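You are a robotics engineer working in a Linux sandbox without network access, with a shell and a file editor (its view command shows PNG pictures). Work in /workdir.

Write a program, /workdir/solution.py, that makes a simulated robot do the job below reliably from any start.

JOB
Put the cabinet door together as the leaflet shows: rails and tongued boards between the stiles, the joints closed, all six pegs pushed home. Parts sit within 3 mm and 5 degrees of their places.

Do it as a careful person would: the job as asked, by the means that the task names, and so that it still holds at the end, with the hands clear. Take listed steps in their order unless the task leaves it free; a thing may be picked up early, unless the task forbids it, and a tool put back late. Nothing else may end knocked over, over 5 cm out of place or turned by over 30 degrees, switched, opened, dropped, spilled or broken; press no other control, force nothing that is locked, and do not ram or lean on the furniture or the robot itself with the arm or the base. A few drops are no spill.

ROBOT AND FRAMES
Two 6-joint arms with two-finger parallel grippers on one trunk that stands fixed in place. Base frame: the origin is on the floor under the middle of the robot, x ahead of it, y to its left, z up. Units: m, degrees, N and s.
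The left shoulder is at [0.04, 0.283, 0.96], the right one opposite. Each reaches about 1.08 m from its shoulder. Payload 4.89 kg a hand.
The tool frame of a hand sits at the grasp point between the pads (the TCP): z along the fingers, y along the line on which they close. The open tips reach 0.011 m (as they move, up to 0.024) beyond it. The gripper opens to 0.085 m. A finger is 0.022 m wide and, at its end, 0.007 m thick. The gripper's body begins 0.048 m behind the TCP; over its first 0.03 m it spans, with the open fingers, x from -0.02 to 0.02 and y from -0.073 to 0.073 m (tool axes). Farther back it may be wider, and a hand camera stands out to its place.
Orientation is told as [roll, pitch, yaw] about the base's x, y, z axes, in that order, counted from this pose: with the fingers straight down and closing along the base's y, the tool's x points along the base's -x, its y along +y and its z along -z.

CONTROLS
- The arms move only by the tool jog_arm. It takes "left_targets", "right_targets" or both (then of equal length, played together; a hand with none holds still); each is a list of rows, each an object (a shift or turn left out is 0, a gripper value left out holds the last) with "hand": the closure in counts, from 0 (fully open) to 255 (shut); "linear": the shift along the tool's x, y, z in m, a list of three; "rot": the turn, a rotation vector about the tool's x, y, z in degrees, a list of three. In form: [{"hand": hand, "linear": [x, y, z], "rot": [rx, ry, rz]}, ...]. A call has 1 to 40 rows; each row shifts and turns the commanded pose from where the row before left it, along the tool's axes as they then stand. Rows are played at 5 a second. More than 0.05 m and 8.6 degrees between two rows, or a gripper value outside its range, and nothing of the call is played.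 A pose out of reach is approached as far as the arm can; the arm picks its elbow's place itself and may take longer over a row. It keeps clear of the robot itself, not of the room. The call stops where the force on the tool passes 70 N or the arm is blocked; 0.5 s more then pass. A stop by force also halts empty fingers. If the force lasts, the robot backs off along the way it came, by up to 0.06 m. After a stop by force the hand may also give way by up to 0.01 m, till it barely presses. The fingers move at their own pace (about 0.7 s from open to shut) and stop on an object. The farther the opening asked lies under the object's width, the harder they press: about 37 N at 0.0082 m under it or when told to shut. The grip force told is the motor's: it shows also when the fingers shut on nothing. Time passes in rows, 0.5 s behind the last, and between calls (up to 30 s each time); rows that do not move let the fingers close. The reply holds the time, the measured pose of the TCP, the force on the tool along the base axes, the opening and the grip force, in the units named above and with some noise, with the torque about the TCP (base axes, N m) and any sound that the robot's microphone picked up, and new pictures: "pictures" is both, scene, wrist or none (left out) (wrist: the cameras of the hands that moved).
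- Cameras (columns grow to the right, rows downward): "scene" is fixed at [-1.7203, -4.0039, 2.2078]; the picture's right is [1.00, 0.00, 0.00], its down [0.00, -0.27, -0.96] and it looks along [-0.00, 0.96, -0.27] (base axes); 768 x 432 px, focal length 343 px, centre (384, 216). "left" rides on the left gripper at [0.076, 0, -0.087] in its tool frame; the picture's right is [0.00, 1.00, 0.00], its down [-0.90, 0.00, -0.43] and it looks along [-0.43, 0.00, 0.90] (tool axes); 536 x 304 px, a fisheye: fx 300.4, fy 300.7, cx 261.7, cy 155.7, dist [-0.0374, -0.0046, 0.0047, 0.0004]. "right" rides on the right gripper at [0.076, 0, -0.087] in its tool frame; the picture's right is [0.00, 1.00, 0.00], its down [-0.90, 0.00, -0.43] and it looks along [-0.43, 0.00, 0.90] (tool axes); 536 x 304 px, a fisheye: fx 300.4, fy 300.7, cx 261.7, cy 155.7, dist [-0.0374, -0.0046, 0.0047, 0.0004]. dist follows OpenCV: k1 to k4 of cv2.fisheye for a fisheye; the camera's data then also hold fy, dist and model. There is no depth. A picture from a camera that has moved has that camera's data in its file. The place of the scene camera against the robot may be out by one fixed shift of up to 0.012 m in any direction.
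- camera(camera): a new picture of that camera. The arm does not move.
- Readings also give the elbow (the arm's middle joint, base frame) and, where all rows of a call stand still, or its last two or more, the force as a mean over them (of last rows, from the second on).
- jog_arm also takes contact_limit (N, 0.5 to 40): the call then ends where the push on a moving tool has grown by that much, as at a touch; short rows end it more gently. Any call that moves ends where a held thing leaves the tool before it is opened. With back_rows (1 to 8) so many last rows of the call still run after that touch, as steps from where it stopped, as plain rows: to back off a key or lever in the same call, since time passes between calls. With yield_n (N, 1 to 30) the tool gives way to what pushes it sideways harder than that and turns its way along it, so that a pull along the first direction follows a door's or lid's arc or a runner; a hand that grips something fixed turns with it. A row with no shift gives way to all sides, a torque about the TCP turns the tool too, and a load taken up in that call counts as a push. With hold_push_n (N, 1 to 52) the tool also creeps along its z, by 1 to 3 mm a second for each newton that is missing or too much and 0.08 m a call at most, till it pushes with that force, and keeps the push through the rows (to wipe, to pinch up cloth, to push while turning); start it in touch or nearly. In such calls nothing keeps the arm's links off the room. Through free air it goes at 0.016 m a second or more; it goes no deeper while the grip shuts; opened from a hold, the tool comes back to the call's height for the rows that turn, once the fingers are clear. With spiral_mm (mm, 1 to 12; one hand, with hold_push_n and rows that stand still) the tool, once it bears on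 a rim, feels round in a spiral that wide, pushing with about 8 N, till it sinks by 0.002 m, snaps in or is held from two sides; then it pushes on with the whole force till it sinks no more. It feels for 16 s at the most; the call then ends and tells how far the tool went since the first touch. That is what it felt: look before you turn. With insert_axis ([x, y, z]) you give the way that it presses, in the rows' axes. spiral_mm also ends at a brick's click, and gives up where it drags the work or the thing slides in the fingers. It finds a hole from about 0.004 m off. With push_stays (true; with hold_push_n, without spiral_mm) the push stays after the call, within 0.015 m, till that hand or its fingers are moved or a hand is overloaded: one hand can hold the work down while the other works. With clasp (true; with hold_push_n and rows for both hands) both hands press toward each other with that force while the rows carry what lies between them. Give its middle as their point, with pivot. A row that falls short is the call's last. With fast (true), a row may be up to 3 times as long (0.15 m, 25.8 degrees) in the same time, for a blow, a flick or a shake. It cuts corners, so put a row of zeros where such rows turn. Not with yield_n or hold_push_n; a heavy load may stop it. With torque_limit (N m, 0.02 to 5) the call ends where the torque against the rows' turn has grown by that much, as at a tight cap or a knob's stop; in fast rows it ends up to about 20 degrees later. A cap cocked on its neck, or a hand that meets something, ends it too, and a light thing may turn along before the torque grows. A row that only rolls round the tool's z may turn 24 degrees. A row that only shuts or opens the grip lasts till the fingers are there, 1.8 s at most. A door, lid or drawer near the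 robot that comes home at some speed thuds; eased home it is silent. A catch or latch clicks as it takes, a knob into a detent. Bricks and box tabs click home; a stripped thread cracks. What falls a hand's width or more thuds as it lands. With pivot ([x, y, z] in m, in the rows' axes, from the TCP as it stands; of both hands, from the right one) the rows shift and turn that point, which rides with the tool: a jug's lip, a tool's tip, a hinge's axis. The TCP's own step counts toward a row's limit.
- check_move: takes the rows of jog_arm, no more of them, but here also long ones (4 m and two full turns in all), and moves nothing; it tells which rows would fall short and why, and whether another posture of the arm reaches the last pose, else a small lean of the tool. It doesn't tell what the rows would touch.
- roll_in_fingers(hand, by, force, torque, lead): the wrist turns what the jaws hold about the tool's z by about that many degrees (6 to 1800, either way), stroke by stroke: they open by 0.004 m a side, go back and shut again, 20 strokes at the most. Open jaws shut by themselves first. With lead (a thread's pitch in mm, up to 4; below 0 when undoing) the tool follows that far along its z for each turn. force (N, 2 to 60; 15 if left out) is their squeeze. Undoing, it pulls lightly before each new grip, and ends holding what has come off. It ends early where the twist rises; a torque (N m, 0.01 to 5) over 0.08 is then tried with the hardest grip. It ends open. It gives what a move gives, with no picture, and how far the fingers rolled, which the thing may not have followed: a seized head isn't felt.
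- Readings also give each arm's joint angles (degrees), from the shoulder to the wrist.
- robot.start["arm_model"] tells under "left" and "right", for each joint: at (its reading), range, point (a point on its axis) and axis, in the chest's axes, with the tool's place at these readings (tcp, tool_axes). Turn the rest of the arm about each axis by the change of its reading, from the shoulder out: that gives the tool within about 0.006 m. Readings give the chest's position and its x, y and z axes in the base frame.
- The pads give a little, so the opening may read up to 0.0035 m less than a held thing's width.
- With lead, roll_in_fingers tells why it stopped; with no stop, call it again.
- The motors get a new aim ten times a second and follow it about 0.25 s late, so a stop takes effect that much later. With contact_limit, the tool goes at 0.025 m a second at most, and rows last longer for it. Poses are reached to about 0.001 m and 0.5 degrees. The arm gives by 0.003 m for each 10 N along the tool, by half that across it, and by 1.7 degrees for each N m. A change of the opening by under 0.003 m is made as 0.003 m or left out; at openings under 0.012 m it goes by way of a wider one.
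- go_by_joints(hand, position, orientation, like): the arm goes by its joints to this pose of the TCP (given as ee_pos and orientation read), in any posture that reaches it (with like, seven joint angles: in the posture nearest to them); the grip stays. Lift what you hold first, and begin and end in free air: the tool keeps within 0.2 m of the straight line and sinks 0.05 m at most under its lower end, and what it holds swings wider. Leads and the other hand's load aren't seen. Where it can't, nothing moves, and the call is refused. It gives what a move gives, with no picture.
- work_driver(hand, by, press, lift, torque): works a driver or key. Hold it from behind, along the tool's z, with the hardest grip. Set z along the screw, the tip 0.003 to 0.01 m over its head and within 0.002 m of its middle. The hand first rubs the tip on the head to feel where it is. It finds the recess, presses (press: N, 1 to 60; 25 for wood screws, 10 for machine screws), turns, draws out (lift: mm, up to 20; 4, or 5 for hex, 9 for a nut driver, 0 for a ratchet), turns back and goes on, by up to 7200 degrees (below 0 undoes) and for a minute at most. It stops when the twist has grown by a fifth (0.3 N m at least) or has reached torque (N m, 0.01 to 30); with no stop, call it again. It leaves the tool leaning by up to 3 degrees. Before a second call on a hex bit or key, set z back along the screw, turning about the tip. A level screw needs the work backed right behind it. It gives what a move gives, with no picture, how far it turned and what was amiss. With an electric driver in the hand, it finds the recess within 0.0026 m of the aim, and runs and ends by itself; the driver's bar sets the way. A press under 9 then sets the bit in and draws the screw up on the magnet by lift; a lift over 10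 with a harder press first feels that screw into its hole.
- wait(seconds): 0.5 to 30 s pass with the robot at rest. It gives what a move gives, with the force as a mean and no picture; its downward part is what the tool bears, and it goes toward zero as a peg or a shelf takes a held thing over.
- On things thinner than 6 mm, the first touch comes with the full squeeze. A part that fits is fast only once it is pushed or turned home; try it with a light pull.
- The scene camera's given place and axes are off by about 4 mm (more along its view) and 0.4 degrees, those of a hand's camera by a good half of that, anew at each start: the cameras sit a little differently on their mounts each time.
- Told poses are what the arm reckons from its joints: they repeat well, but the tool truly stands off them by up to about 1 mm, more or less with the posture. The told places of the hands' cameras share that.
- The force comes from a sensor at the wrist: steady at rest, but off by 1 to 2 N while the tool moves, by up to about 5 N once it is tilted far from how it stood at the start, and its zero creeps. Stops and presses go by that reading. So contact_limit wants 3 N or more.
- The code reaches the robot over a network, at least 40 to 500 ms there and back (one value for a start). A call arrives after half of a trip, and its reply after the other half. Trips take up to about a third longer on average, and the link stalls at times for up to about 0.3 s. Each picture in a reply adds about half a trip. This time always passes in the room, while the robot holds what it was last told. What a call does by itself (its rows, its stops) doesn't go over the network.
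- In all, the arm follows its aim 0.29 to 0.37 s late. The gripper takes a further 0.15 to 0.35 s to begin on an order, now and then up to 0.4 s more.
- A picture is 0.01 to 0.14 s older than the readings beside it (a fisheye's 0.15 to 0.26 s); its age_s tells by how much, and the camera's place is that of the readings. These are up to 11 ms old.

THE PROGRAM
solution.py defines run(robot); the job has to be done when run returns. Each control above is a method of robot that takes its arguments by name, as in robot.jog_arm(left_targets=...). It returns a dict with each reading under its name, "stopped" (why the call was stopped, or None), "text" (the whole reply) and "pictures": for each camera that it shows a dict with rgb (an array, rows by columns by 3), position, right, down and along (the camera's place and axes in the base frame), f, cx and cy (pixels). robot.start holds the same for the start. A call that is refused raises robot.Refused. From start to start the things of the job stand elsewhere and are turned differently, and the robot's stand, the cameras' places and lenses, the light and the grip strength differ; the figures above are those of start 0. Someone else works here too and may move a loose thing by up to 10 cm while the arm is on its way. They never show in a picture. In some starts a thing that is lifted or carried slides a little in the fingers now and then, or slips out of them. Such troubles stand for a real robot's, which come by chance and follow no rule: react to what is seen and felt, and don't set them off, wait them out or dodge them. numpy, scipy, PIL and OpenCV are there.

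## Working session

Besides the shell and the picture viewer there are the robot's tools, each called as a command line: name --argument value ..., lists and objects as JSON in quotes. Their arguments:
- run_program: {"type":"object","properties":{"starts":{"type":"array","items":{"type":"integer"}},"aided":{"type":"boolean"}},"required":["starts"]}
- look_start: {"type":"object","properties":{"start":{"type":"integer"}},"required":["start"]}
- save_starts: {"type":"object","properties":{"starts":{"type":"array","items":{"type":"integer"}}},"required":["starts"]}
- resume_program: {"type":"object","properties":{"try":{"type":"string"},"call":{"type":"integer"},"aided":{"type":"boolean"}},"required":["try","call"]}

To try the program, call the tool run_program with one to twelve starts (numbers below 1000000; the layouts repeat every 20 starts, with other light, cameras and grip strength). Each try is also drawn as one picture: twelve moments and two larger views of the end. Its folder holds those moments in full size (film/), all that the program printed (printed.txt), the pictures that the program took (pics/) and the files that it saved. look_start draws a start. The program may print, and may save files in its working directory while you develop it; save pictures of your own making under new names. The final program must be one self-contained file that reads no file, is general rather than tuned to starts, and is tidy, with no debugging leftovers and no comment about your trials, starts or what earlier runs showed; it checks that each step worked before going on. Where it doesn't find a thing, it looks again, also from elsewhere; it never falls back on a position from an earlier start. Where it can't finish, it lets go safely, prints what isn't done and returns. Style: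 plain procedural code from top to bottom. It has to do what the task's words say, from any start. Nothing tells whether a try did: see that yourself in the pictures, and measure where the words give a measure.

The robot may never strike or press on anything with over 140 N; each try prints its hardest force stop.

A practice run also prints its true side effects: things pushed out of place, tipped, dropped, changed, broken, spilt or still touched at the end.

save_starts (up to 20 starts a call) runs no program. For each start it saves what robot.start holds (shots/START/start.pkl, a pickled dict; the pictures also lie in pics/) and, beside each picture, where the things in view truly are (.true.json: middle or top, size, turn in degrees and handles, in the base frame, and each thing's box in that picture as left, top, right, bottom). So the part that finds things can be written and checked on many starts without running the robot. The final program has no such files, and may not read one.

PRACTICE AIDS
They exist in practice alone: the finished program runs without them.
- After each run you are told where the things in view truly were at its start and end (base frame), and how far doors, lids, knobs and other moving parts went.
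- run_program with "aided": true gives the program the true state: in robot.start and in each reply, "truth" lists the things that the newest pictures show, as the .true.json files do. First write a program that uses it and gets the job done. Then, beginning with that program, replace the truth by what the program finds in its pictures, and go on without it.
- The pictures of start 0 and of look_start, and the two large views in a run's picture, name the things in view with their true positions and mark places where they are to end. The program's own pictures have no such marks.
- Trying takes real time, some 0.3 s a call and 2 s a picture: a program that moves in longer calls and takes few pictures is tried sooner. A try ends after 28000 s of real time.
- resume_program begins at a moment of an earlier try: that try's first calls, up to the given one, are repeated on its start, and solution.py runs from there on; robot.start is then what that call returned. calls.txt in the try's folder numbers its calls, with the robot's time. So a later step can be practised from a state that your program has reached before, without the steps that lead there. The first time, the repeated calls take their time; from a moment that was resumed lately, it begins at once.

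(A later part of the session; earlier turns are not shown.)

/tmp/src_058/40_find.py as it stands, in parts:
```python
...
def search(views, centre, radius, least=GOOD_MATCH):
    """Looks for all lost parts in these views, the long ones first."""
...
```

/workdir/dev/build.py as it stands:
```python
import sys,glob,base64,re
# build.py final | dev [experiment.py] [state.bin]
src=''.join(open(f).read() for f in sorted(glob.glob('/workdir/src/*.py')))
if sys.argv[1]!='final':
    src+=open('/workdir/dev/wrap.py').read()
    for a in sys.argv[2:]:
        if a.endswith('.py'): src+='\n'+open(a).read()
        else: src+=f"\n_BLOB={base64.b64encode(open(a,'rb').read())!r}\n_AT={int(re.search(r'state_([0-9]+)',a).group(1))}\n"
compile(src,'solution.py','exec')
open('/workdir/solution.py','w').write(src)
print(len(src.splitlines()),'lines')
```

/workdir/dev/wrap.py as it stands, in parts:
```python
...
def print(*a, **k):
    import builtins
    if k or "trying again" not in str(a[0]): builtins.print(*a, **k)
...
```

resume_program --try "059_start223" --call 640 --aided true

```text
start 223: the program ran to its end; ended at 1246 s after 2 calls; force stops 0; side effects: none; picture: runs/062_start223/film.png
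truly, at the start (base frame, m): plain door stile middle [0.884, -0.019, 0.751], turned 42.0 degrees; knobbed door stile middle [0.664, -0.067, 0.764], turned -87.0 degrees; door rail middle [0.863, 0.166, 0.751], turned -90.0 degrees; door rail middle [0.888, 0.244, 0.751], turned -83.0 degrees; door rail middle [0.876, 0.374, 0.751], turned -60.0 degrees; tongued board middle [0.749, -0.341, 0.749], turned -87.0 degrees; tongued board middle [0.762, -0.459, 0.749], turned -101.0 degrees; tongued board middle [0.911, -0.268, 0.749], turned -97.0 degrees; tongued board middle [0.964, -0.459, 0.749], turned -85.0 degrees; door peg middle [0.724, 0.354, 0.768], turned -105.0 degrees; door peg middle [0.714, 0.317, 0.768], turned -105.0 degrees; door peg middle [0.704, 0.28, 0.768], turned -105.0 degrees; door peg middle [0.695, 0.243, 0.768], turned -105.0 degrees; door peg middle [0.685, 0.207, 0.768], turned -105.0 degrees; door peg middle [0.676, 0.17, 0.768], turned -105.0 degrees; peg block middle [0.7, 0.262, 0.75], turned -105.0 degrees
truly, at the end (base frame, m): plain door stile middle [0.648, -0.059, 0.751], turned 89.0 degrees; knobbed door stile middle [0.813, -0.061, 0.764], turned 89.0 degrees; door rail middle [0.732, 0.088, 0.751], turned -91.0 degrees; door rail middle [0.73, -0.06, 0.751], turned -91.0 degrees; door rail middle [0.729, -0.208, 0.751], turned -91.0 degrees; tongued board middle [0.73, -0.108, 0.749], turned -91.0 degrees; tongued board middle [0.731, 0.04, 0.749], turned -91.0 degrees; tongued board middle [0.729, -0.159, 0.749], turned 90.0 degrees; tongued board middle [0.731, -0.011, 0.749], turned -91.0 degrees; door peg middle [0.805, -0.209, 0.761], turned -140.0 degrees; door peg middle [0.807, -0.061, 0.761], turned -130.0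 degrees; door peg middle [0.809, 0.087, 0.761], turned -116.0 degrees; door peg middle [0.652, -0.207, 0.761], turned -135.0 degrees; door peg middle [0.654, -0.059, 0.761], turned -125.0 degrees; door peg middle [0.656, 0.089, 0.761], turned -108.0 degrees; peg block middle [0.7, 0.262, 0.75], turned -105.0 degrees
peg [0.805, -0.209, 0.761] 1
peg [0.807, -0.061, 0.761] 2
peg [0.809, 0.087, 0.761] 2
peg [0.652, -0.207, 0.761] 0
peg [0.654, -0.059, 0.761] 3
peg [0.656, 0.089, 0.761] 2
calls 2 real 3
```

resume_program --try "059_start224" --call 575 --aided true

```text
start 224: the program ran to its end; ended at 1190 s after 2 calls; force stops 0; side effects: none; picture: runs/063_start224/film.png
truly, at the start (base frame, m): plain door stile middle [0.924, -0.115, 0.751], turned -128.0 degrees; knobbed door stile middle [0.727, -0.063, 0.764], turned -84.0 degrees; door rail middle [0.892, 0.138, 0.751], turned 118.0 degrees; door rail middle [0.913, 0.25, 0.751], turned -93.0 degrees; door rail middle [0.904, 0.354, 0.751], turned -74.0 degrees; tongued board middle [0.721, -0.343, 0.749], turned -88.0 degrees; tongued board middle [0.727, -0.421, 0.749], turned -82.0 degrees; tongued board middle [0.891, -0.311, 0.749], turned -91.0 degrees; tongued board middle [0.952, -0.431, 0.749], turned -100.0 degrees; door peg middle [0.683, 0.385, 0.768], turned -85.0 degrees; door peg middle [0.687, 0.347, 0.768], turned -85.0 degrees; door peg middle [0.69, 0.309, 0.768], turned -85.0 degrees; door peg middle [0.694, 0.271, 0.768], turned -85.0 degrees; door peg middle [0.697, 0.233, 0.768], turned -85.0 degrees; door peg middle [0.7, 0.196, 0.768], turned -85.0 degrees; peg block middle [0.692, 0.29, 0.75], turned -85.0 degrees
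truly, at the end (base frame, m): plain door stile middle [0.652, -0.035, 0.751], turned 91.0 degrees; knobbed door stile middle [0.817, -0.032, 0.764], turned 91.0 degrees; door rail middle [0.732, 0.114, 0.751], turned 91.0 degrees; door rail middle [0.735, -0.034, 0.751], turned -89.0 degrees; door rail middle [0.737, -0.182, 0.751], turned -89.0 degrees; tongued board middle [0.735, -0.082, 0.749], turned -89.0 degrees; tongued board middle [0.732, 0.066, 0.749], turned -89.0 degrees; tongued board middle [0.736, -0.133, 0.749], turned -89.0 degrees; tongued board middle [0.733, 0.014, 0.749], turned -89.0 degrees; door peg middle [0.813, -0.181, 0.761], turned -120.0 degrees; door peg middle [0.811, -0.033, 0.761], turned -110.0 degrees; door peg middle [0.808, 0.115, 0.761], turned -98.0 degrees; door peg middle [0.661, -0.183, 0.761], turned -121.0 degrees; door peg middle [0.659, -0.035, 0.761], turned -106.0 degrees; door peg middle [0.656, 0.113, 0.761], turned -92.0 degrees; peg block middle [0.692, 0.29, 0.75], turned -85.0 degrees
peg [0.813, -0.181, 0.761] 1
peg [0.811, -0.033, 0.761] 2
peg [0.808, 0.115, 0.761] 1
peg [0.661, -0.183, 0.761] 3
peg [0.659, -0.035, 0.761] 3
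peg [0.656, 0.113, 0.761] 2
calls 2 real 2
```

resume_program --try "059_start225" --call 601 --aided true

```text
start 225: the program ran to its end; ended at 1352 s after 2 calls; force stops 1, the hardest at 70 N; side effects: none; picture: runs/064_start225/film.png
truly, at the start (base frame, m): plain door stile middle [0.919, -0.062, 0.751], turned -94.0 degrees; knobbed door stile middle [0.782, -0.102, 0.764], turned 99.0 degrees; door rail middle [0.848, 0.163, 0.751], turned -94.0 degrees; door rail middle [0.829, 0.243, 0.751], turned -93.0 degrees; door rail middle [0.975, 0.38, 0.751], turned -83.0 degrees; tongued board middle [0.724, -0.332, 0.749], turned -81.0 degrees; tongued board middle [0.735, -0.457, 0.749], turned -77.0 degrees; tongued board middle [1.018, -0.308, 0.749], turned -107.0 degrees; tongued board middle [0.971, -0.446, 0.749], turned -91.0 degrees; door peg middle [0.666, 0.364, 0.768], turned -85.0 degrees; door peg middle [0.669, 0.326, 0.768], turned -85.0 degrees; door peg middle [0.673, 0.288, 0.768], turned -85.0 degrees; door peg middle [0.676, 0.251, 0.768], turned -85.0 degrees; door peg middle [0.68, 0.213, 0.768], turned -85.0 degrees; door peg middle [0.683, 0.175, 0.768], turned -85.0 degrees; peg block middle [0.674, 0.27, 0.75], turned -85.0 degrees
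truly, at the end (base frame, m): plain door stile middle [0.656, -0.064, 0.751], turned 89.0 degrees; knobbed door stile middle [0.82, -0.067, 0.764], turned 89.0 degrees; door rail middle [0.74, 0.083, 0.751], turned -91.0 degrees; door rail middle [0.738, -0.065, 0.751], turned -91.0 degrees; door rail middle [0.735, -0.213, 0.751], turned -91.0 degrees; tongued board middle [0.736, -0.165, 0.749], turned -91.0 degrees; tongued board middle [0.739, 0.035, 0.749], turned -91.0 degrees; tongued board middle [0.737, -0.114, 0.749], turned -91.0 degrees; tongued board middle [0.738, -0.018, 0.749], turned -91.0 degrees; door peg middle [0.811, -0.215, 0.761], turned -108.0 degrees; door peg middle [0.814, -0.067, 0.761], turned -95.0 degrees; door peg middle [0.817, 0.081, 0.761], turned -84.0 degrees; door peg middle [0.66, -0.212, 0.761], turned -125.0 degrees; door peg middle [0.662, -0.064, 0.761], turned -104.0 degrees; door peg middle [0.665, 0.084, 0.761], turned -86.0 degrees; peg block middle [0.673, 0.263, 0.75], turned -85.0 degrees
peg [0.811, -0.215, 0.761] 1
peg [0.814, -0.067, 0.761] 1
peg [0.817, 0.081, 0.761] 1
peg [0.66, -0.212, 0.761] 3
peg [0.662, -0.064, 0.761] 0
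peg [0.665, 0.084, 0.761] 2
calls 2 real 2
```

resume_program --try "059_start226" --call 682 --aided true

```text
start 226: the program ran to its end; ended at 1390 s after 2 calls; force stops 0; side effects: none; picture: runs/065_start226/film.png
truly, at the start (base frame, m): plain door stile middle [0.91, -0.038, 0.751], turned 116.0 degrees; knobbed door stile middle [0.678, -0.052, 0.764], turned -90.0 degrees; door rail middle [0.909, 0.182, 0.751], turned -87.0 degrees; door rail middle [0.899, 0.29, 0.751], turned -87.0 degrees; door rail middle [0.971, 0.416, 0.751], turned -56.0 degrees; tongued board middle [0.735, -0.28, 0.749], turned -82.0 degrees; tongued board middle [0.748, -0.397, 0.749], turned -63.0 degrees; tongued board middle [0.899, -0.27, 0.749], turned -75.0 degrees; tongued board middle [0.945, -0.395, 0.749], turned -86.0 degrees; door peg middle [0.666, 0.372, 0.768], turned -78.0 degrees; door peg middle [0.674, 0.335, 0.768], turned -78.0 degrees; door peg middle [0.681, 0.298, 0.768], turned -78.0 degrees; door peg middle [0.689, 0.261, 0.768], turned -78.0 degrees; door peg middle [0.697, 0.224, 0.768], turned -78.0 degrees; door peg middle [0.705, 0.186, 0.768], turned -78.0 degrees; peg block middle [0.685, 0.279, 0.75], turned -78.0 degrees
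truly, at the end (base frame, m): plain door stile middle [0.661, -0.05, 0.751], turned 89.0 degrees; knobbed door stile middle [0.825, -0.052, 0.764], turned 89.0 degrees; door rail middle [0.745, 0.097, 0.751], turned -91.0 degrees; door rail middle [0.743, -0.051, 0.751], turned -91.0 degrees; door rail middle [0.741, -0.199, 0.751], turned -91.0 degrees; tongued board middle [0.742, -0.099, 0.749], turned -91.0 degrees; tongued board middle [0.744, 0.049, 0.749], turned -91.0 degrees; tongued board middle [0.741, -0.151, 0.749], turned -91.0 degrees; tongued board middle [0.744, -0.003, 0.749], turned -91.0 degrees; door peg middle [0.817, -0.2, 0.761], turned -115.0 degrees; door peg middle [0.819, -0.052, 0.761], turned -103.0 degrees; door peg middle [0.822, 0.096, 0.761], turned -91.0 degrees; door peg middle [0.665, -0.198, 0.761], turned -107.0 degrees; door peg middle [0.667, -0.049, 0.761], turned -98.0 degrees; door peg middle [0.67, 0.098, 0.761], turned -86.0 degrees; peg block middle [0.685, 0.287, 0.75], turned -78.0 degrees
peg [0.817, -0.2, 0.761] 1
peg [0.819, -0.052, 0.761] 2
peg [0.822, 0.096, 0.761] 1
peg [0.665, -0.198, 0.761] 0
peg [0.667, -0.049, 0.761] 0
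peg [0.67, 0.098, 0.761] 1
calls 2 real 3
```

resume_program --try "059_start235" --call 649 --aided true

```text
start 235: the program ran to its end; ended at 1336 s after 2 calls; force stops 0; side effects: none; picture: runs/066_start235/film.png
truly, at the start (base frame, m): plain door stile middle [0.941, -0.137, 0.751], turned -88.0 degrees; knobbed door stile middle [0.713, -0.114, 0.764], turned -90.0 degrees; door rail middle [0.91, 0.11, 0.751], turned -101.0 degrees; door rail middle [0.941, 0.207, 0.751], turned -89.0 degrees; door rail middle [0.96, 0.308, 0.751], turned -103.0 degrees; tongued board middle [0.78, -0.368, 0.749], turned -95.0 degrees; tongued board middle [0.773, -0.464, 0.749], turned -88.0 degrees; tongued board middle [0.936, -0.364, 0.749], turned -96.0 degrees; tongued board middle [1.016, -0.465, 0.749], turned 104.0 degrees; door peg middle [0.738, 0.289, 0.768], turned -83.0 degrees; door peg middle [0.743, 0.252, 0.768], turned -83.0 degrees; door peg middle [0.747, 0.214, 0.768], turned -83.0 degrees; door peg middle [0.752, 0.176, 0.768], turned -83.0 degrees; door peg middle [0.756, 0.139, 0.768], turned -83.0 degrees; door peg middle [0.761, 0.101, 0.768], turned -83.0 degrees; peg block middle [0.749, 0.195, 0.75], turned -83.0 degrees
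truly, at the end (base frame, m): plain door stile middle [0.703, -0.121, 0.751], turned 89.0 degrees; knobbed door stile middle [0.868, -0.125, 0.764], turned 89.0 degrees; door rail middle [0.789, 0.025, 0.751], turned -91.0 degrees; door rail middle [0.785, -0.123, 0.751], turned -91.0 degrees; door rail middle [0.782, -0.271, 0.751], turned -91.0 degrees; tongued board middle [0.784, -0.171, 0.749], turned -91.0 degrees; tongued board middle [0.787, -0.023, 0.749], turned -91.0 degrees; tongued board middle [0.783, -0.223, 0.749], turned -91.0 degrees; tongued board middle [0.786, -0.075, 0.749], turned 89.0 degrees; door peg middle [0.858, -0.273, 0.761], turned -118.0 degrees; door peg middle [0.862, -0.125, 0.761], turned -107.0 degrees; door peg middle [0.865, 0.023, 0.761], turned -93.0 degrees; door peg middle [0.706, -0.269, 0.761], turned -111.0 degrees; door peg middle [0.71, -0.122, 0.761], turned -100.0 degrees; door peg middle [0.713, 0.026, 0.761], turned -89.0 degrees; peg block middle [0.749, 0.195, 0.75], turned -83.0 degrees
peg [0.858, -0.273, 0.761] 1
peg [0.862, -0.125, 0.761] 1
peg [0.865, 0.023, 0.761] 2
peg [0.706, -0.269, 0.761] 0
peg [0.71, -0.122, 0.761] 2
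peg [0.713, 0.026, 0.761] 1
calls 2 real 3
```

```bash
cd /workdir && python3 dev/build.py dev
```

```text
2247 lines
```

run_program --starts '[225]' --aided true

```text
start 225: the program ran to its end; ended at 1363 s after 606 calls; force stops 0; side effects: none; picture: runs/067_start225/film.png
truly, at the start (base frame, m): plain door stile middle [0.919, -0.062, 0.751], turned -94.0 degrees; knobbed door stile middle [0.782, -0.102, 0.764], turned 99.0 degrees; door rail middle [0.848, 0.163, 0.751], turned -94.0 degrees; door rail middle [0.829, 0.243, 0.751], turned -93.0 degrees; door rail middle [0.975, 0.38, 0.751], turned -83.0 degrees; tongued board middle [0.724, -0.332, 0.749], turned -81.0 degrees; tongued board middle [0.735, -0.457, 0.749], turned -77.0 degrees; tongued board middle [1.018, -0.308, 0.749], turned -107.0 degrees; tongued board middle [0.971, -0.446, 0.749], turned -91.0 degrees; door peg middle [0.666, 0.364, 0.768], turned -85.0 degrees; door peg middle [0.669, 0.326, 0.768], turned -85.0 degrees; door peg middle [0.673, 0.288, 0.768], turned -85.0 degrees; door peg middle [0.676, 0.251, 0.768], turned -85.0 degrees; door peg middle [0.68, 0.213, 0.768], turned -85.0 degrees; door peg middle [0.683, 0.175, 0.768], turned -85.0 degrees; peg block middle [0.674, 0.27, 0.75], turned -85.0 degrees
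truly, at the end (base frame, m): plain door stile middle [0.652, -0.066, 0.751], turned 89.0 degrees; knobbed door stile middle [0.816, -0.07, 0.764], turned 89.0 degrees; door rail middle [0.738, 0.08, 0.751], turned -91.0 degrees; door rail middle [0.734, -0.068, 0.751], turned -91.0 degrees; door rail middle [0.731, -0.216, 0.751], turned -91.0 degrees; tongued board middle [0.732, -0.168, 0.749], turned -91.0 degrees; tongued board middle [0.736, 0.032, 0.749], turned 89.0 degrees; tongued board middle [0.733, -0.116, 0.749], turned -91.0 degrees; tongued board middle [0.735, -0.02, 0.749], turned -91.0 degrees; door peg middle [0.807, -0.218, 0.761], turned -120.0 degrees; door peg middle [0.81, -0.07, 0.761], turned -110.0 degrees; door peg middle [0.655, -0.214, 0.761], turned -117.0 degrees; door peg middle [0.659, -0.066, 0.761], turned -104.0 degrees; door peg middle [0.662, 0.082, 0.761], turned -89.0 degrees; peg block middle [0.674, 0.27, 0.75], turned -85.0 degrees
The door is together, and all six pegs are home.
calls 606 real 1261
```

```bash
cd /workdir && python3 - <<'E'
import re,numpy as np
rows=[]
for l in open('runs/067_start225/log.txt'):
    m=re.search(r' F \[([^\]]+)\]',l)
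    if m:
        f=np.linalg.norm([float(x) for x in m.group(1).split(',')]); rows.append((f,l.strip()[:190]))
for f,l in sorted(rows,reverse=True)[:14]: print('%.0f'%f,l)
E
grep -n "== saved" runs/067_start225/log.txt; grep camera runs/059_start225/calls.txt | awk '{printf "%s ",$1}'; echo; grep camera runs/067_start225/calls.txt | awk '{printf "%s ",$1}'; cat src/60_fit.py
```

```text
55 215 t=502 attempt>attempt>fit_part>press R 3  [0.8153, -0.2228, 0.769] [-0.1, -3.0, -1.1] F [54.5, -5.4, -1.0] w 0.0132  ('oF', [-52.5, 4.9, 2.2], 0.7597)
52 140 t=336 attempt>attempt>fit_part>press R 2  [0.8168, -0.0753, 0.768] [0.0, -2.7, -0.4] F [51.6, -1.6, -0.9] w 0.0132  ('oF', [-51.4, 0.9, -0.1], 0.7604)
51 436 t=1006 attempt>attempt>fit_part>press R 2  [0.831, -0.073, 0.7646] [0.2, -1.7, -1.5] F [51.3, -0.9, 3.5] w 0.0165  ('oF', [-53.9, 3.3, 4.9], 0.762)
51 496 t=1126 attempt>set_peg>press_peg>press_peg L 2  [0.659, -0.0673, 0.8014] [0.3, -0.7, -39.3] F [-6.9, 2.7, 50.1] w 0.0 g23
51 468 t=1069 attempt>set_peg>press_peg>press_peg R 2  [0.6619, 0.0812, 0.8021] [0.1, -1.2, 39.8] F [-6.1, -2.0, 50.2] w 0.0 g23
50 97 t=241 attempt>attempt>fit_part>press L 2  [0.814, 0.0892, 0.7695] [-0.1, -2.7, 1.3] F [49.5, 4.3, -0.3] w 0.0129  ('oF', [-49.6, -6.6, 0.9], 0.7592)
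49 576 t=1293 attempt>set_peg>press_peg>press_peg R 1  [0.8105, -0.07, 0.802] [-0.2, -1.1, 25.1] F [-5.2, -1.0, 49.1] w 0.0 g22
49 549 t=1234 attempt>set_peg>press_peg>press_peg L 2  [0.8139, 0.0776, 0.8014] [0.2, -1.0, -24.5] F [-6.6, -0.6, 48.8] w 0.0 g23
48 604 t=1356 attempt>set_peg>press_peg>press_peg R 2  [0.8068, -0.2184, 0.802] [-0.5, -1.1, 15.2] F [-3.6, -3.0, 47.9] w 0.0 g23
47 522 t=1180 attempt>set_peg>press_peg>press_peg L 3  [0.6551, -0.2148, 0.8012] [-0.1, -1.0, -46.9] F [-3.4, 3.1, 47.0] w 0.0 g23
44 435 t=1003 attempt>attempt>fit_part>press R 5  [0.8339, -0.0731, 0.7653] [0.1, -1.6, -1.5] F [44.0, -1.1, -2.9] w 0.0165  ('oF', [-45.3, 1.8, 4.6], 0.7623)
44 575 t=1292 attempt>set_peg>press_peg>press_peg R 3  [0.8105, -0.07, 0.8021] [-0.2, -1.0, 25.1] F [-3.9, -0.9, 43.9] w 0.0 g23
43 467 t=1068 attempt>set_peg>press_peg>press_peg R 3  [0.662, 0.0813, 0.8021] [0.1, -0.9, 39.8] F [-5.1, -3.7, 43.0] w 0.0 g22
42 495 t=1125 attempt>set_peg>press_peg>press_peg L 3  [0.659, -0.0673, 0.8014] [0.4, -0.6, -39.3] F [-5.2, 3.2, 42.0] w 0.0 g23
57:== saved lay_stile_ 35
76:== saved fit_part_rail 47
164:== saved fit_part_rail 103
227:== saved fit_part_rail 146
356:== saved fit_part_board 221
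418:== saved fit_part_board 262
482:== saved square_rails_ 305
487:== saved fit_part_board 307
547:== saved fit_part_board 349
611:== saved square_rails_ 393
616:== saved fit_part_knobbed 395
684:== saved set_peg_-0.148 442
717:== saved set_peg_0.0 469
751:== saved set_peg_0.148 497
783:== saved set_peg_-0.148 523
816:== saved set_peg_0.0 550
849:== saved set_peg_0.148 577
3 5 7 9 12 14 16 18 20 22 24 27 29 31 37 41 47 49 53 59 62 66 72 74 81 85 86 103 105 109 115 118 125 129 146 149 153 159 162 169 173 189 191 195 201 203 210 214 229 231 235 241 243 250 254 272 274 276 280 286 289 296 300 316 319 323 329 331 338 342 367 369 371 375 381 383 390 394 415 417 424 444 451 470 477 479 481 483 485 487 489 496 517 524 544 550 574 581 
3 5 7 9 12 14 16 18 20 22 24 27 29 31 37 41 47 49 53 59 62 66 72 74 81 85 86 103 105 109 115 118 125 129 146 149 153 159 162 169 176 178 180 184 190 192 199 203 221 223 227 233 235 242 246 262 264 268 274 276 283 287 305 307 309 313 319 322 329 333 349 352 356 362 364 371 375 393 395 397 401 407 409 416 420 442 444 451 472 479 499 505 525 532 552 559 580 586 # ---------------------------------------------------------------- joining the parts

# Where the parts belong, in the frame of the plain stile.
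SEATS = {
    "rail": [(x, 0.082, np.pi / 2) for x in JOINTS],
    "board": [(x, 0.082, np.pi / 2) for x in (0.100, 0.048, -0.100, -0.048)],
    "knobbed stile": [(0, 0.164, np.pi)],
}
# start: how far out from its seat a part is laid down. gate: how far out it is when it catches on a corner.
# end: how far out the fingers let go of it. grips: where they hold it. face, top: how far from its middle and
# how high the face is that is then pressed. width, force: the opening and the push for that.
# sag: how far the hand bears down for each newton, against riding up.
FEEDS = {
    "rail": SimpleNamespace(start=0.040, gate=0.027, end=0.0, grips=(0.04, -0.04, 0.025, -0.025),
                            face=0.090, top=TENON_TOP, width=0.013, force=52, sag=0.00011),
    "board": SimpleNamespace(start=0.144, gate=0.120, end=0.070, grips=(0.04, -0.04),
                             face=0.068, top=TENON_TIP, width=0.020, force=38, sag=0.00011),
    "knobbed stile": SimpleNamespace(start=0.040, gate=0.027, end=0.012, grips=(-0.036, 0.036, -0.05),
                                     face=0.022, top=0.022, width=0.016, force=52, sag=0.00019),
}
BACKING_WIDTH, SPREAD_WIDTH = 0.07, 0.034
# How far the backing hand may stand off the line of the push, and lean. Too much of both would fold a finger tip.
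STANCES = ((0, 27), (0, 20), (0, 12), (0, 34), (0.015, 12), (0.015, 20), (0.015, 27), (0, 41), (0.028, 12), (0.028, 20), (0.015, 34))
GIVE = 0.0007  # m for each newton, of both arms together


def choose_site():
    """Picks the plain stile's place along the bench's near edge: clear of the peg block and handy for both arms."""
    yard = Part("yard", np.zeros(3), [((-0.199, -0.05, 0), (0.199, 0.23, 0))], None, None)
    outlines = [(part, to_world(part.pose, part.points)) for part in S.parts if not part.kind.endswith("stile")]
    best = np.inf, None
    for side in np.arange(-0.25, 0.25, 0.005):
        yard.pose = compose([*S.hub[:2], S.ahead - np.pi / 2], (side, 0.005, 0))
        cost = max(np.linalg.norm(centre_of(yard) - ARM_BASE[hand]) for hand in HANDS)
        cost += sum(1 if part.kind == "peg block" else 0.02 for part, points in outlines if covered([yard], points).any())
        best = min(best, (cost, tuple(yard.pose)))
    S.site = np.array(best[1])
    S.hub = to_world(S.site, [0, 0.06, 0])


def stile_is_bare():
    return len(S.door.boxes) == 1 and all(part.offset is None for part in S.parts)


def lay_stile():
    """Brings the plain stile to its place, as long as nothing has entered it."""
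    off = relative(S.site, S.door.pose)
    if stile_is_bare() and (np.hypot(*off[:2]) > 0.008 or abs(off[2]) > 2 * DEGREE):
        bring(S.door, [S.site])


def stile_has_moved(hand):
    """Whether the camera of the hand that backs the plain stile shows it off its pose."""
    views, stile = [take_view(hand)], new_part("plain stile", S.door.pose)
    fit(views, [stile], known_parts(S.door))
    share, shown = match(views, stile, known_parts(S.door))
    return shown > 0 and (share < FAIR_MATCH or abs(relative(S.door.pose, stile.pose)[0]) > 0.003)


def outward():
    """The direction from the plain stile toward the knobbed one."""
    return heading(S.door.pose[2] + np.pi / 2)


def seat_poses(kind, seat, side=0.0, out=0.0):
    """The poses of a part that stands so far off its seat; rails and boards fit either way round."""
    flips = (0,) if kind.endswith("stile") else (0, np.pi)
    return [compose(S.door.pose, np.add(seat, (side, out, flip))) for flip in flips]


def seat_pose(part, seat, side=0.0, out=0.0):
    return min(seat_poses(part.kind, seat, side, out), key=lambda pose: abs(wrap(pose[2] - part.pose[2])))


def seat_error(part, seat):
    """How far a part stands from its seat: along the stile, out from it, and in its turn."""
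    error = relative(S.door.pose, part.pose) - seat
    error[2] = wrap(error[2], 2 * np.pi if part.kind.endswith("stile") else np.pi)
    return error


def in_line(part, seat):
    """Whether a part lies on the way along which it slides into its seat."""
    side, out, turned = seat_error(part, seat)
    return abs(side) < 0.008 and -0.005 < out < FEEDS[part.kind].start + 0.007 and abs(turned) < 5 * DEGREE


def pressing_hand(x):
    """The hand that works on the far side of the door at this place along the stile."""
    return min(HANDS, key=lambda hand: np.linalg.norm(to_world(S.door.pose, [x, 0.2, 0]) - ARM_BASE[hand]))


def most_upright(hand, frames):
    """The first of these poses that the hand reaches with ease, or else the one that it reaches best."""
    return max(frames, key=lambda f: min(slack(hand, f), slack(hand, shifted(f, HOVER * UP)), 0.01))


def finger_pose(x, face, lean, width, top=None):
    """The tool's pose at which its finger tips just touch the back of the plain stile,
    or, from the far side, a face of this height."""
    frame = tool_frame(np.zeros(3), np.pi / 2, lean)
    height = TIP_GAP + FINGER_HALF * np.sin(lean)
    if top is None:
        y = face - FINGER_HALF * np.cos(lean)
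    else:
        y = face + FINGER_HALF / np.cos(lean) + (top - height) * np.tan(lean)
    frame[:3, 3] = [x, y, height] - frame[:3, 2] * finger_reach(width)
    return part_frame(S.door.pose) @ frame


def backing_pose(hand, x, offset, spread, busy):
    """Where a hand with its fingers so far spread can stand at x along the plain stile, while the other works at the busy poses.

    The offset counts from the stile's back. If the hand stands well already, it stays.
    """
    busy, heights, options = [*busy, *shifted(busy, HOVER * UP)], height_map(parts_of("peg block")), []
    for shift, lean in STANCES:
        frame = shifted(finger_pose(np.clip(x - shift * SIDE[hand], -0.132, 0.132), -0.022, lean * DEGREE, spread), offset)
        frames = np.array([frame, shifted(frame, HOVER * UP - 0.008 * outward())])
        room = min(arm_gap(hand, frames, busy), slack(hand, frames).min(), 0.005)
        room -= 0.1 * (clearance(frame, hand_points(spread), heights) < 0)
        stays = bool(S.backing) and np.abs(frame - S.backing.frame).max() < 0.007 and room > 0.002
        options.append((stays, room, frame))
    return max(options, key=lambda option: option[:2])[::2]


def take_positions(hand, busy, width, x, lead=-0.001, on_top=False):
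    """Brings one hand over the first of the poses at which it is to work, and the other one to the plain stile.

    That one stands behind the stile and pushes it forward by lead, or else holds it down with its fingers shut.
    """
    backer, offset, retreat, spread = OTHER[hand], lead * outward(), -(0.009 + lead) * outward(), BACKING_WIDTH
    if on_top:
        offset, retreat, spread = 0.036 * outward() + 0.006 * UP, 0.02 * UP, SHUT
    stays, frame = backing_pose(backer, x, offset, spread, busy)
    if not stays:
        stand_back(backer)
    travel(hand, shifted(busy[0], HOVER * UP), width, alone=False)
    if not S.backing:
        travel(backer, shifted(frame, retreat + HOVER * UP), spread, alone=False)
        close_in(backer, shifted(frame, retreat), spread)
    S.backing = SimpleNamespace(hand=backer, frame=frame, retreat=retreat)
    go(backer, frame, 0.004)


def relocate(views, part, poses):
    """Fits a part from where it should be, then from other poses, and keeps the one that the views bear out best."""
    trials, before = [], part.pose
    for part.pose in poses:
        fit(views, [part], known_parts(part))
        share, shown = match(views, part, known_parts())
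        if share > (GOOD_MATCH if trials else FAIR_MATCH):
            trials.append((share + 0.5 * (shown > 0), tuple(part.pose)))
        trials.append((0, tuple(before)))
        if share > 0.75 and shown > 0:
            break
    score, pose = max(trials)
    part.pose, part.lost = np.array(pose), score == 0


def relocate_door(views):
    relocate(views, S.door, [compose(S.door.pose, (x, y, 0)) for x in (0, -0.007, 0.007) for y in (0, -0.007, 0.007)])
    move_along()
    if S.door.lost:
        raise Trouble("the door is not where it was")


def true_up(views, others):
    """Takes the door's pose from the plain stile alone, as the rails may stand a little askew."""
    stile = new_part("plain stile", S.door.pose)
    fit(views, [stile], [replace(S.door, boxes=S.door.boxes[1:]), *others], reaches=(0.004, 0.003, 0.002, 0.002))
    S.door.pose = stile.pose


def inspect(part, seat):
    """Looks at a part and the door together, so that they are measured against each other."""
    way, out, offset = FEEDS[part.kind], seat_error(part, seat)[1], relative(S.door.pose, part.pose)
    shifts = sorted(np.arange(0, way.start + 0.01, 0.007) - out, key=abs)
    for swivel in np.array([0, 40, -40]) * DEGREE:
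        middle = to_world(S.door.pose, [seat[0], 0.07 + out / 2, 0])
        views = views_of(middle, 0.24, hands=[pressing_hand(seat[0])], swivel=swivel)
        relocate_door(views)
        relocate(views, part, [compose(S.door.pose, offset + [0, shift, 0]) for shift in shifts])
        if not part.lost:
            true_up(views, [part])
            part.offset = relative(S.door.pose, part.pose) if seat_error(part, seat)[1] < way.gate - 0.004 else None
            return update(views, parts_but(part, S.door))
    part.offset = None
    raise Trouble(f"the {part.kind} is not where it was")


def widen_gap(hand, seat):
    """Spreads the fingers between an outer board and the middle rail, at both ends, so that the inner board finds room."""
    frames = [finger_pose(seat[0] + 0.0005 * np.sign(seat[0]), 0.115, lean * DEGREE, SPREAD_WIDTH, 0.01) for lean in (0, 8, 16, 24)]
    far = most_upright(hand, shifted(frames, 0.004 * UP))
    near = shifted(far, -0.07 * outward())
    travel(hand, shifted(near, HOVER * UP), 0.014)
    close_in(hand, near, 0.014)
    for width, onward in ((SPREAD_WIDTH - 0.002, far), (SPREAD_WIDTH, shifted(far, HOVER * UP))):
        set_fingers(hand, width)
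        set_fingers(hand, 0.02)
        go(hand, onward, 0.012)


def slide(hand, seat, offsets, sag=0.0, **options):
    """Slides the held part through these offsets (side, out) from its seat, and tells the push that it then meets."""
    held, frames, before = S.held[hand], [S.aim[hand]], tool_force(hand)
    for offset in offsets:
        corner = shifted(part_frame(seat_pose(held.part, seat, *offset)) @ held.grasp, -sag * UP)
        frames += [frames[-1]] + line(hand, frames[-1], corner, 0.004)
    arrived = move(hand, frames[2:], **options)
    held.part.pose = pose_in_hand(hand)
    return (tool_force(hand) - before) @ outward() if arrived else np.inf


def thread_board(hand, seat):
    """Leads a board past the corners of its neighbours, and tells whether that worked.

    The outer board of a bay passes with room to spare and is then laid against its rail. The inner one feels for its gap.
    """
    way, outer = FEEDS["board"], np.sign(seat[0]) / 1000
    if abs(seat[0]) > 0.07:
        path = [(-3 * outer, way.start), (-3 * outer, way.gate - 0.006), (1.5 * outer, way.gate - 0.008), (outer, way.end)]
        return slide(hand, seat, path, contact_limit=15) < 10
    for side in outer * np.array([0, 0.9, -0.9, 1.8, -1.8]):
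        slide(hand, seat, [(side, way.gate + 0.012)], contact_limit=10)
        if slide(hand, seat, [(side, way.gate - 0.01)]) < 4.5:
            return slide(hand, seat, [(side, way.end)], contact_limit=15) < 10
    return False


def take_for_sliding(part, seat, out, on_top=False, rise=0.0):
    """Grips a part that is to slide until it stands so far out from its seat, with the other hand at the door.

    The gripping hand's close views don't overrule how part and door have been measured against each other.
    """
    hand, way, goal = pressing_hand(seat[0]), FEEDS[part.kind], seat_pose(part, seat, 0, out)
    grips = tuple(g for g in way.grips if g * heading(goal[2]) @ outward() > -0.01)
    plan = best_grasp(part, part.pose, [goal], height_map(parts_but(part, S.door)), [hand], grips, rise)
    if not plan:
        raise Trouble(f"no grasp to slide the {part.kind}")
    busy = [part_frame(pose) @ plan.grasp for pose in (part.pose, goal)]
    take_positions(hand, busy, OPEN, to_local(S.door.pose, busy[1][:3, 3])[0], on_top=on_top)
    door, before, plan.widths = S.door.pose, part.pose, np.minimum(plan.widths, SIZE[part.kind][1] + 0.015)
    grip(part, plan, alone=False)
    S.door.pose, lengthwise = door, relative(before, part.pose)[0]
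    if abs(lengthwise) < 0.004:
        take_hold(hand, part, shifted(S.held[hand].grasp, [lengthwise, 0, 0]))
    return hand


def feed(part, seat, side):
    """Slides a part that lies in front of its seat toward it, and tells whether it is ready to be pressed home."""
    way, ready = FEEDS[part.kind], True
    hand = take_for_sliding(part, seat, way.end)
    if stile_is_bare() and stile_has_moved(OTHER[hand]):
        let_go(hand, SIZE[part.kind][1] + 0.007)
        S.door.lost = True
        raise Trouble("the plain stile has moved")
    if part.kind == "board":
        ready = thread_board(hand, seat)
    else:
        slide(hand, seat, [(side, way.start - 0.002), (side, way.end)], 0.0008, contact_limit=25)
    side, out, _ = seat_error(part, seat)
    caught = not ready and out > way.gate - 0.014
    if caught:
        slide(hand, seat, [(side, way.start)], contact_limit=15)
    let_go(hand, SIZE[part.kind][1] + 0.007)
    part.offset = None if caught else relative(S.door.pose, part.pose)
    if caught and abs(seat[0]) < 0.07:
        widen_gap(hand, seat)
    return ready


def draw_back(part, seat):
    """Pulls a rail or a board that has caught on its way in back to where it started."""
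    start = FEEDS[part.kind].start
    hand = take_for_sliding(part, seat, start, on_top=True)
    slide(hand, seat, [(seat_error(part, seat)[0], start + 0.005), (0, start)])
    let_go(hand, SIZE[part.kind][1] + 0.007)


def shift_stile(part, seat, side):
    """Frees the knobbed stile from a tenon's corner by shifting it along its length, as a pull would draw rails out with it."""
    hand = take_for_sliding(part, seat, seat_error(part, seat)[1], on_top=True, rise=0.012)
    for _ in range(4):
        part.pose = pose_in_hand(hand)
        mouth = to_local(S.door.pose, to_world(part.pose, [0, SIZE[part.kind][1] / 2, 0]))
        go(hand, shifted(S.aim[hand], (side - mouth[0]) * heading(S.door.pose[2])), 0.002)
    let_go(hand, SIZE[part.kind][1] + 0.007)


def press(part, seat, x, out, force):
    """Pushes a part that stands at most so far out toward its seat, against the other hand, until the push has this force.

    The other hand first makes up for what the door has given way so far. A firm push also sets the part square.
    """
    hand, way = pressing_hand(x), FEEDS[part.kind]
    lead = np.clip(0.002 - relative(S.site, compose(S.door.pose, (x, 0, 0)))[1], 0, 0.004)
    face, rest = seat[1] + way.face + lead + 0.007, out if out < 0.04 else 0.005
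    far, near = (most_upright(hand, [finger_pose(x, face + gap, lean * DEGREE, way.width, way.top) for lean in (0, 8, 16, 24, 30)])
                 for gap in (out, rest))
    take_positions(hand, [far, near, shifted(near, -(rest + 0.007) * outward())], way.width, x, lead)
    close_in(hand, far, way.width)
    idle, push, depth, arrived = tool_force(hand), 0, 0, True
    if rest < out:
        go(hand, near, 0.005, contact_limit=10)
    start = S.aim[hand]
    while arrived and push < force - 4 and depth < rest + 0.02 + GIVE * force:
        depth += min(GIVE * (force - push), 0.022)
        sag = way.sag * min(push + 12, force)
        arrived = go(hand, shifted(start, -depth * outward() - sag * UP), 0.0045)
        push = max((tool_force(hand) - idle) @ outward(), 0)
    free = shifted(S.aim[hand], (0.007 + GIVE * push) * outward())
    free[2, 3] = start[2, 3]
    move(hand, line(hand, S.aim[hand], free, 0.006) + [free] + line(hand, free, shifted(free, HOVER * UP), 0.025))
    part.pose = seat_pose(part, seat)
    part.offset = relative(S.door.pose, part.pose)


def square_rails():
    """Presses again on any rail whose free tenon has been pushed aside."""
    for _ in range(5):
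        views = views_of(to_world(S.door.pose, [0, 0.075, 0]), 0.24)
        relocate_door(views)
        true_up(views, [])
        rails = [new_part("rail", compose(S.door.pose, seat)) for seat in SEATS["rail"]]
        fit(views, rails, [new_part("plain stile", S.door.pose)], reaches=(0.005, 0.004, 0.003, 0.002))
        errors = [seat_error(rail, seat) for rail, seat in zip(rails, SEATS["rail"])]
        offsets = [side - TENON_HOLE * turned for side, _, turned in errors]
        worst = np.abs(offsets).argmax()
        if abs(offsets[worst]) < 0.0012:
            return
        press(rails[worst], SEATS["rail"][worst], JOINTS[worst] + offsets[worst], 0.001, 56)


def join(part, seat):
    """From now on the part counts as a piece of the door."""
    door = S.door
    part.pose = compose(door.pose, seat)
    points, normals = to_local(door.pose, to_world(part.pose, part.points)), part.normals @ turn(seat[2]).T
    own, new = exposed(door, [part]), exposed(part, [door])
    door.points = np.concatenate([door.points[own], points[new]])
    door.normals = np.concatenate([door.normals[own], normals[new]])
    for box in part.boxes:
        corners = to_local(door.pose, to_world(part.pose, box_corners(box)))
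        door.boxes.append((corners.min(0), corners.max(0)))
    S.parts.remove(part)


def fit_part(kind, seat):
    """Brings the nearest part of a kind into a seat, and sees that it is home and square.

    The knobbed stile has three joints, and if a push on its middle is not enough, it is walked in end by end.
    """
    way, sides, presses, at_end = FEEDS[kind], itertools.cycle((0, 0, 0.0012, -0.0012)), 0, False
    lay_stile()
    front = to_world(S.door.pose, [seat[0], seat[1] + way.start / 2, 0])
    part = min(parts_of(kind), key=lambda p: np.linalg.norm(centre_of(p) - front))
    for _ in range(20):
        if in_line(part, seat) or part.offset is not None:
            inspect(part, seat)
        side, out, turned = seat_error(part, seat)
        joints = np.array(JOINTS[::2] if kind == "knobbed stile" else seat[:1])
        gaps = out + (joints - seat[0]) * turned
        askew = {"rail": abs(turned) > 0.5 * DEGREE, "board": False, "knobbed stile": abs(side) > 0.0016}[kind]
        jammed = kind != "board" and presses >= 3 and gaps.max() > 0.01
        if not in_line(part, seat) and part.offset is None:
            bring(part, seat_poses(kind, seat, -0.003 * np.sign(seat[0]) * (abs(seat[0]) == 0.1), way.start))
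        elif out > way.start - 0.007:
            if feed(part, seat, next(sides)):
                press(part, seat, seat[0], 0.003 + (way.end if kind == "board" else way.gate), way.force)
        elif gaps.max() > way.gate - 0.002 or not in_line(part, seat) or jammed:
            presses = 0
            if kind == "knobbed stile":
                shift_stile(part, seat, next(sides))
                press(part, seat, 0.88 * joints[gaps.argmax()], gaps.max(), 30)
            else:
                draw_back(part, seat)
        elif gaps.max() > 0.0008 or askew:
            presses, at_end = presses + 1, kind == "knobbed stile" and (gaps.max() > 0.003 or not at_end)
            press(part, seat, 0.88 * joints[gaps.argmax()] if at_end else seat[0], max(gaps.max(), 0), min(48 + 2 * presses, 60))
        else:
            return join(part, seat)
    raise Trouble(f"the {kind} does not go home")
```

```bash
cd /workdir && cat > dev/e14.py <<'E'
def _main(robot):
    print(robot.start["text"][:1500])
E
python3 dev/build.py dev dev/e14.py; awk '{d=$2-p; p=$2; printf "%s:%.1f%s ", $1, d, ($4=="camera"?"c":"")}' runs/059_start225/calls.txt | fold -w 220 | sed -n 1,30p
```

```text
2250 lines
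1:2.1 2:3.2 3:0.2c 4:2.7 5:0.3c 6:9.8 7:0.3c 8:2.7 9:0.3c 10:3.8 11:3.2 12:0.3c 13:2.7 14:0.3c 15:2.6 16:0.3c 17:2.5 18:0.3c 19:16.4 20:0.3c 21:4.3 22:0.2c 23:4.3 24:0.4c 25:4.1 26:4.4 27:0.2c 28:4.3 29:0.3c 30:4.2 31:0.
3c 32:4.5 33:3.6 34:5.3 35:1.4 36:5.7 37:0.3c 38:1.7 39:4.2 40:2.4 41:0.3c 42:8.3 43:2.8 44:1.5 45:1.9 46:1.7 47:0.3c 48:6.8 49:0.3c 50:1.9 51:4.2 52:2.4 53:0.3c 54:5.1 55:2.9 56:1.6 57:1.8 58:1.5 59:0.3c 60:4.1 61:3.9 6
2:0.3c 63:1.8 64:3.9 65:2.3 66:0.2c 67:3.2 68:2.8 69:1.6 70:1.8 71:1.6 72:0.2c 73:2.2 74:0.2c 75:2.5 76:4.1 77:1.2 78:4.2 79:1.4 80:1.7 81:0.3c 82:1.9 83:4.0 84:2.4 85:0.3c 86:0.4c 87:4.3 88:2.3 89:1.7 90:2.2 91:1.2 92:1
.1 93:4.0 94:2.0 95:1.9 96:2.7 97:2.2 98:2.7 99:2.0 100:2.5 101:4.0 102:2.2 103:0.3c 104:2.8 105:0.3c 106:2.0 107:4.2 108:2.4 109:0.3c 110:4.3 111:2.7 112:1.8 113:1.7 114:1.6 115:0.3c 116:4.3 117:3.8 118:0.3c 119:2.2 120
:4.2 121:1.2 122:3.9 123:1.4 124:1.8 125:0.3c 126:1.7 127:4.2 128:2.4 129:0.3c 130:3.6 131:1.6 132:1.8 133:2.2 134:1.2 135:1.2 136:4.2 137:1.9 138:2.0 139:3.1 140:2.1 141:2.3 142:1.9 143:2.6 144:3.9 145:2.2 146:0.3c 147:
3.7 148:4.2 149:0.3c 150:1.7 151:4.0 152:2.4 153:0.3c 154:7.1 155:2.8 156:1.5 157:1.8 158:1.6 159:0.2c 160:5.0 161:3.4 162:0.2c 163:2.5 164:4.8 165:1.2 166:4.0 167:1.3 168:1.8 169:0.2c 170:2.0 171:4.1 172:2.3 173:0.2c 17
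4:3.7 175:2.0 176:1.8 177:2.2 178:1.5 179:1.2 180:4.0 181:1.9 182:2.9 183:1.6 184:2.0 185:2.3 186:2.6 187:4.6 188:2.4 189:0.2c 190:2.7 191:0.2c 192:1.8 193:4.2 194:2.4 195:0.3c 196:3.9 197:2.8 198:1.8 199:1.7 200:1.4 201
:0.3c 202:2.3 203:0.3c 204:2.6 205:4.4 206:1.2 207:4.2 208:1.6 209:1.8 210:0.2c 211:1.8 212:4.1 213:2.5 214:0.2c 215:6.1 216:2.1 217:1.8 218:2.0 219:1.2 220:1.1 221:4.0 222:3.8 223:1.9 224:2.6 225:3.0 226:2.7 227:4.2 228
:2.1 229:0.3c 230:3.2 231:0.3c 232:1.7 233:4.0 234:2.5 235:0.2c 236:5.7 237:2.8 238:1.6 239:1.7 240:1.6 241:0.2c 242:2.2 243:0.2c 244:2.6 245:4.4 246:1.2 247:4.1 248:1.4 249:1.7 250:0.3c 251:1.7 252:4.1 253:2.9 254:0.3c 
255:1.9 256:2.2 257:2.9 258:1.6 259:1.8 260:1.9 261:1.2 262:1.2 263:4.1 264:3.8 265:2.0 266:2.5 267:2.3 268:1.9 269:2.6 270:4.2 271:2.2 272:0.2c 273:2.4 274:0.3c 275:3.8 276:0.3c 277:1.7 278:4.0 279:2.5 280:0.2c 281:5.4 
282:2.8 283:1.7 284:1.8 285:1.6 286:0.3c 287:4.5 288:4.2 289:0.2c 290:2.6 291:4.0 292:1.2 293:4.1 294:1.6 295:1.8 296:0.2c 297:1.9 298:4.2 299:2.4 300:0.3c 301:6.1 302:2.1 303:1.7 304:2.0 305:1.2 306:1.1 307:4.2 308:3.8 
309:2.8 310:3.4 311:2.0 312:2.0 313:2.6 314:3.7 315:2.2 316:0.2c 317:3.8 318:4.2 319:0.2c 320:1.7 321:4.0 322:2.5 323:0.2c 324:4.7 325:2.8 326:1.6 327:1.8 328:1.7 329:0.3c 330:2.3 331:0.3c 332:2.6 333:3.7 334:1.2 335:4.2
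 336:1.3 337:1.8 338:0.3c 339:1.7 340:4.1 341:2.5 342:0.3c 343:1.9 344:2.9 345:1.5 346:1.1 347:2.2 348:2.2 349:2.2 350:2.1 351:3.2 352:1.6 353:1.8 354:2.0 355:1.1 356:1.2 357:4.1 358:3.8 359:2.0 360:2.7 361:1.4 362:2.2 3
63:1.9 364:2.6 365:3.6 366:2.1 367:0.3c 368:2.5 369:0.3c 370:4.4 371:0.3c 372:1.7 373:4.2 374:2.4 375:0.3c 376:5.5 377:2.8 378:1.7 379:1.8 380:1.6 381:0.2c 382:4.6 383:0.3c 384:4.4 385:4.2 386:1.2 387:3.9 388:1.6 389:1.8
 390:0.2c 391:1.7 392:4.2 393:2.3 394:0.2c 395:3.0 396:1.6 397:1.8 398:2.6 399:4.2 400:1.8 401:1.2 402:4.1 403:1.6 404:1.2 405:3.9 406:2.1 407:2.0 408:2.7 409:2.1 410:2.4 411:2.0 412:2.5 413:3.8 414:2.3 415:0.3c 416:3.2 
417:0.3c 418:2.3 419:4.1 420:1.2 421:1.6 422:2.2 423:2.6 424:0.2c 425:4.5 426:1.1 427:1.6 428:1.2 429:2.0 430:2.2 431:1.2 432:1.6 433:1.8 434:2.0 435:3.6 436:1.5 437:1.6 438:1.5 439:1.6 440:1.6 441:2.7 442:4.0 443:3.2 44
4:0.3c 445:2.1 446:4.1 447:1.2 448:1.7 449:2.2 450:3.8 451:0.3c 452:4.4 453:1.1 454:1.6 455:1.9 456:2.2 457:1.2 458:2.3 459:1.8 460:2.0 461:3.1 462:1.5 463:1.6 464:1.5 465:1.6 466:1.6 467:1.4 468:2.9 469:3.2 470:0.3c 471
:2.1 472:4.2 473:1.2 474:1.8 475:2.4 476:2.7 477:0.4c 478:3.7 479:0.2c 480:4.0 481:0.2c 482:3.9 483:0.3c 484:11.6 485:0.3c 486:3.9 487:0.2c 488:4.0 489:0.2c 490:4.4 491:2.0 492:4.1 493:1.2 494:1.7 495:5.0 496:0.3c 497:4.
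1 498:1.1 499:1.6 500:1.2 501:2.0 502:2.2 503:1.2 504:1.6 505:1.7 506:2.0 507:3.0 508:1.6 509:1.6 510:1.5 511:1.6 512:1.6 513:1.6 514:1.1 515:3.2 516:4.2 517:0.3c 518:2.1 519:4.2 520:1.2 521:1.7 522:2.2 523:3.4 524:0.2c 
525:4.5 526:1.2 527:1.5 528:1.2 529:2.0 530:2.1 531:1.2 532:1.6 533:1.7 534:2.0 535:3.6 536:1.5 537:1.6 538:1.6 539:1.6 540:1.6 541:1.3 542:3.0 543:3.2 544:0.3c 545:2.1 546:4.0 547:1.6 548:2.2 549:4.1 550:0.4c 551:4.4 55
2:1.1 553:1.6 554:1.2 555:2.0 556:2.2 557:1.1 558:1.6 559:1.8 560:4.3 561:4.2 562:3.3 563:1.6 564:1.5 565:1.6 566:1.6 567:1.7 568:1.6 569:1.5 570:1.4 571:2.8 572:3.8 573:2.7 574:0.3c 575:2.3 576:4.0 577:1.1 578:1.6 579:2
.2 580:5.0 581:0.2c 582:4.4 583:1.2 584:1.6 585:1.1 586:2.0 587:2.2 588:1.3 589:1.9 590:1.8 591:4.8 592:3.8 593:3.2 594:1.6 595:1.5 596:1.6 597:1.5 598:1.6 599:1.3 600:2.8 601:3.4 
```

resume_program --try "059_start225" --call 415 --aided true

```text
start 225: the program ran to its end; ended at 951 s after 0 calls; force stops 0; side effects: none; picture: runs/068_start225/film.png
truly, at the start (base frame, m): plain door stile middle [0.919, -0.062, 0.751], turned -94.0 degrees; knobbed door stile middle [0.782, -0.102, 0.764], turned 99.0 degrees; door rail middle [0.848, 0.163, 0.751], turned -94.0 degrees; door rail middle [0.829, 0.243, 0.751], turned -93.0 degrees; door rail middle [0.975, 0.38, 0.751], turned -83.0 degrees; tongued board middle [0.724, -0.332, 0.749], turned -81.0 degrees; tongued board middle [0.735, -0.457, 0.749], turned -77.0 degrees; tongued board middle [1.018, -0.308, 0.749], turned -107.0 degrees; tongued board middle [0.971, -0.446, 0.749], turned -91.0 degrees; door peg middle [0.666, 0.364, 0.768], turned -85.0 degrees; door peg middle [0.669, 0.326, 0.768], turned -85.0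 degrees; door peg middle [0.673, 0.288, 0.768], turned -85.0 degrees; door peg middle [0.676, 0.251, 0.768], turned -85.0 degrees; door peg middle [0.68, 0.213, 0.768], turned -85.0 degrees; door peg middle [0.683, 0.175, 0.768], turned -85.0 degrees; peg block middle [0.674, 0.27, 0.75], turned -85.0 degrees
truly, at the end (base frame, m): plain door stile middle [0.656, -0.064, 0.751], turned 89.0 degrees; knobbed door stile middle [0.82, -0.067, 0.764], turned 89.0 degrees; door rail middle [0.741, 0.082, 0.751], turned -91.0 degrees; door rail middle [0.738, -0.066, 0.751], turned -91.0 degrees; door rail middle [0.735, -0.213, 0.751], turned -91.0 degrees; tongued board middle [0.736, -0.166, 0.749], turned -91.0 degrees; tongued board middle [0.74, 0.034, 0.749], turned -91.0 degrees; tongued board middle [0.737, -0.114, 0.749], turned -91.0 degrees; tongued board middle [0.739, -0.018, 0.749], turned -91.0 degrees; door peg middle [0.666, 0.364, 0.768], turned -85.0 degrees; door peg middle [0.669, 0.326, 0.768], turned -85.0 degrees; door peg middle [0.673, 0.288, 0.768], turned -85.0 degrees; door peg middle [0.676, 0.251, 0.768], turned -85.0 degrees; door peg middle [0.68, 0.213, 0.768], turned -85.0 degrees; door peg middle [0.683, 0.175, 0.768], turned -85.0 degrees; peg block middle [0.674, 0.27, 0.75], turned -85.0 degrees
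taken
calls 0 real 0
```

```bash
cd /workdir && cat > dev/e14.py <<'E'
def _main(robot):
    print({k: v for k, v in robot.start.items() if k in ("stopped", "left_contact_force", "right_contact_force", "left_ee_pos", "right_ee_pos", "left_orientation", "right_orientation")})
    print([l for l in robot.start["text"].split("\n") if not l.startswith(("left_", "right_", "chest"))])
E
python3 dev/build.py dev dev/e14.py
```

```text
2251 lines
```

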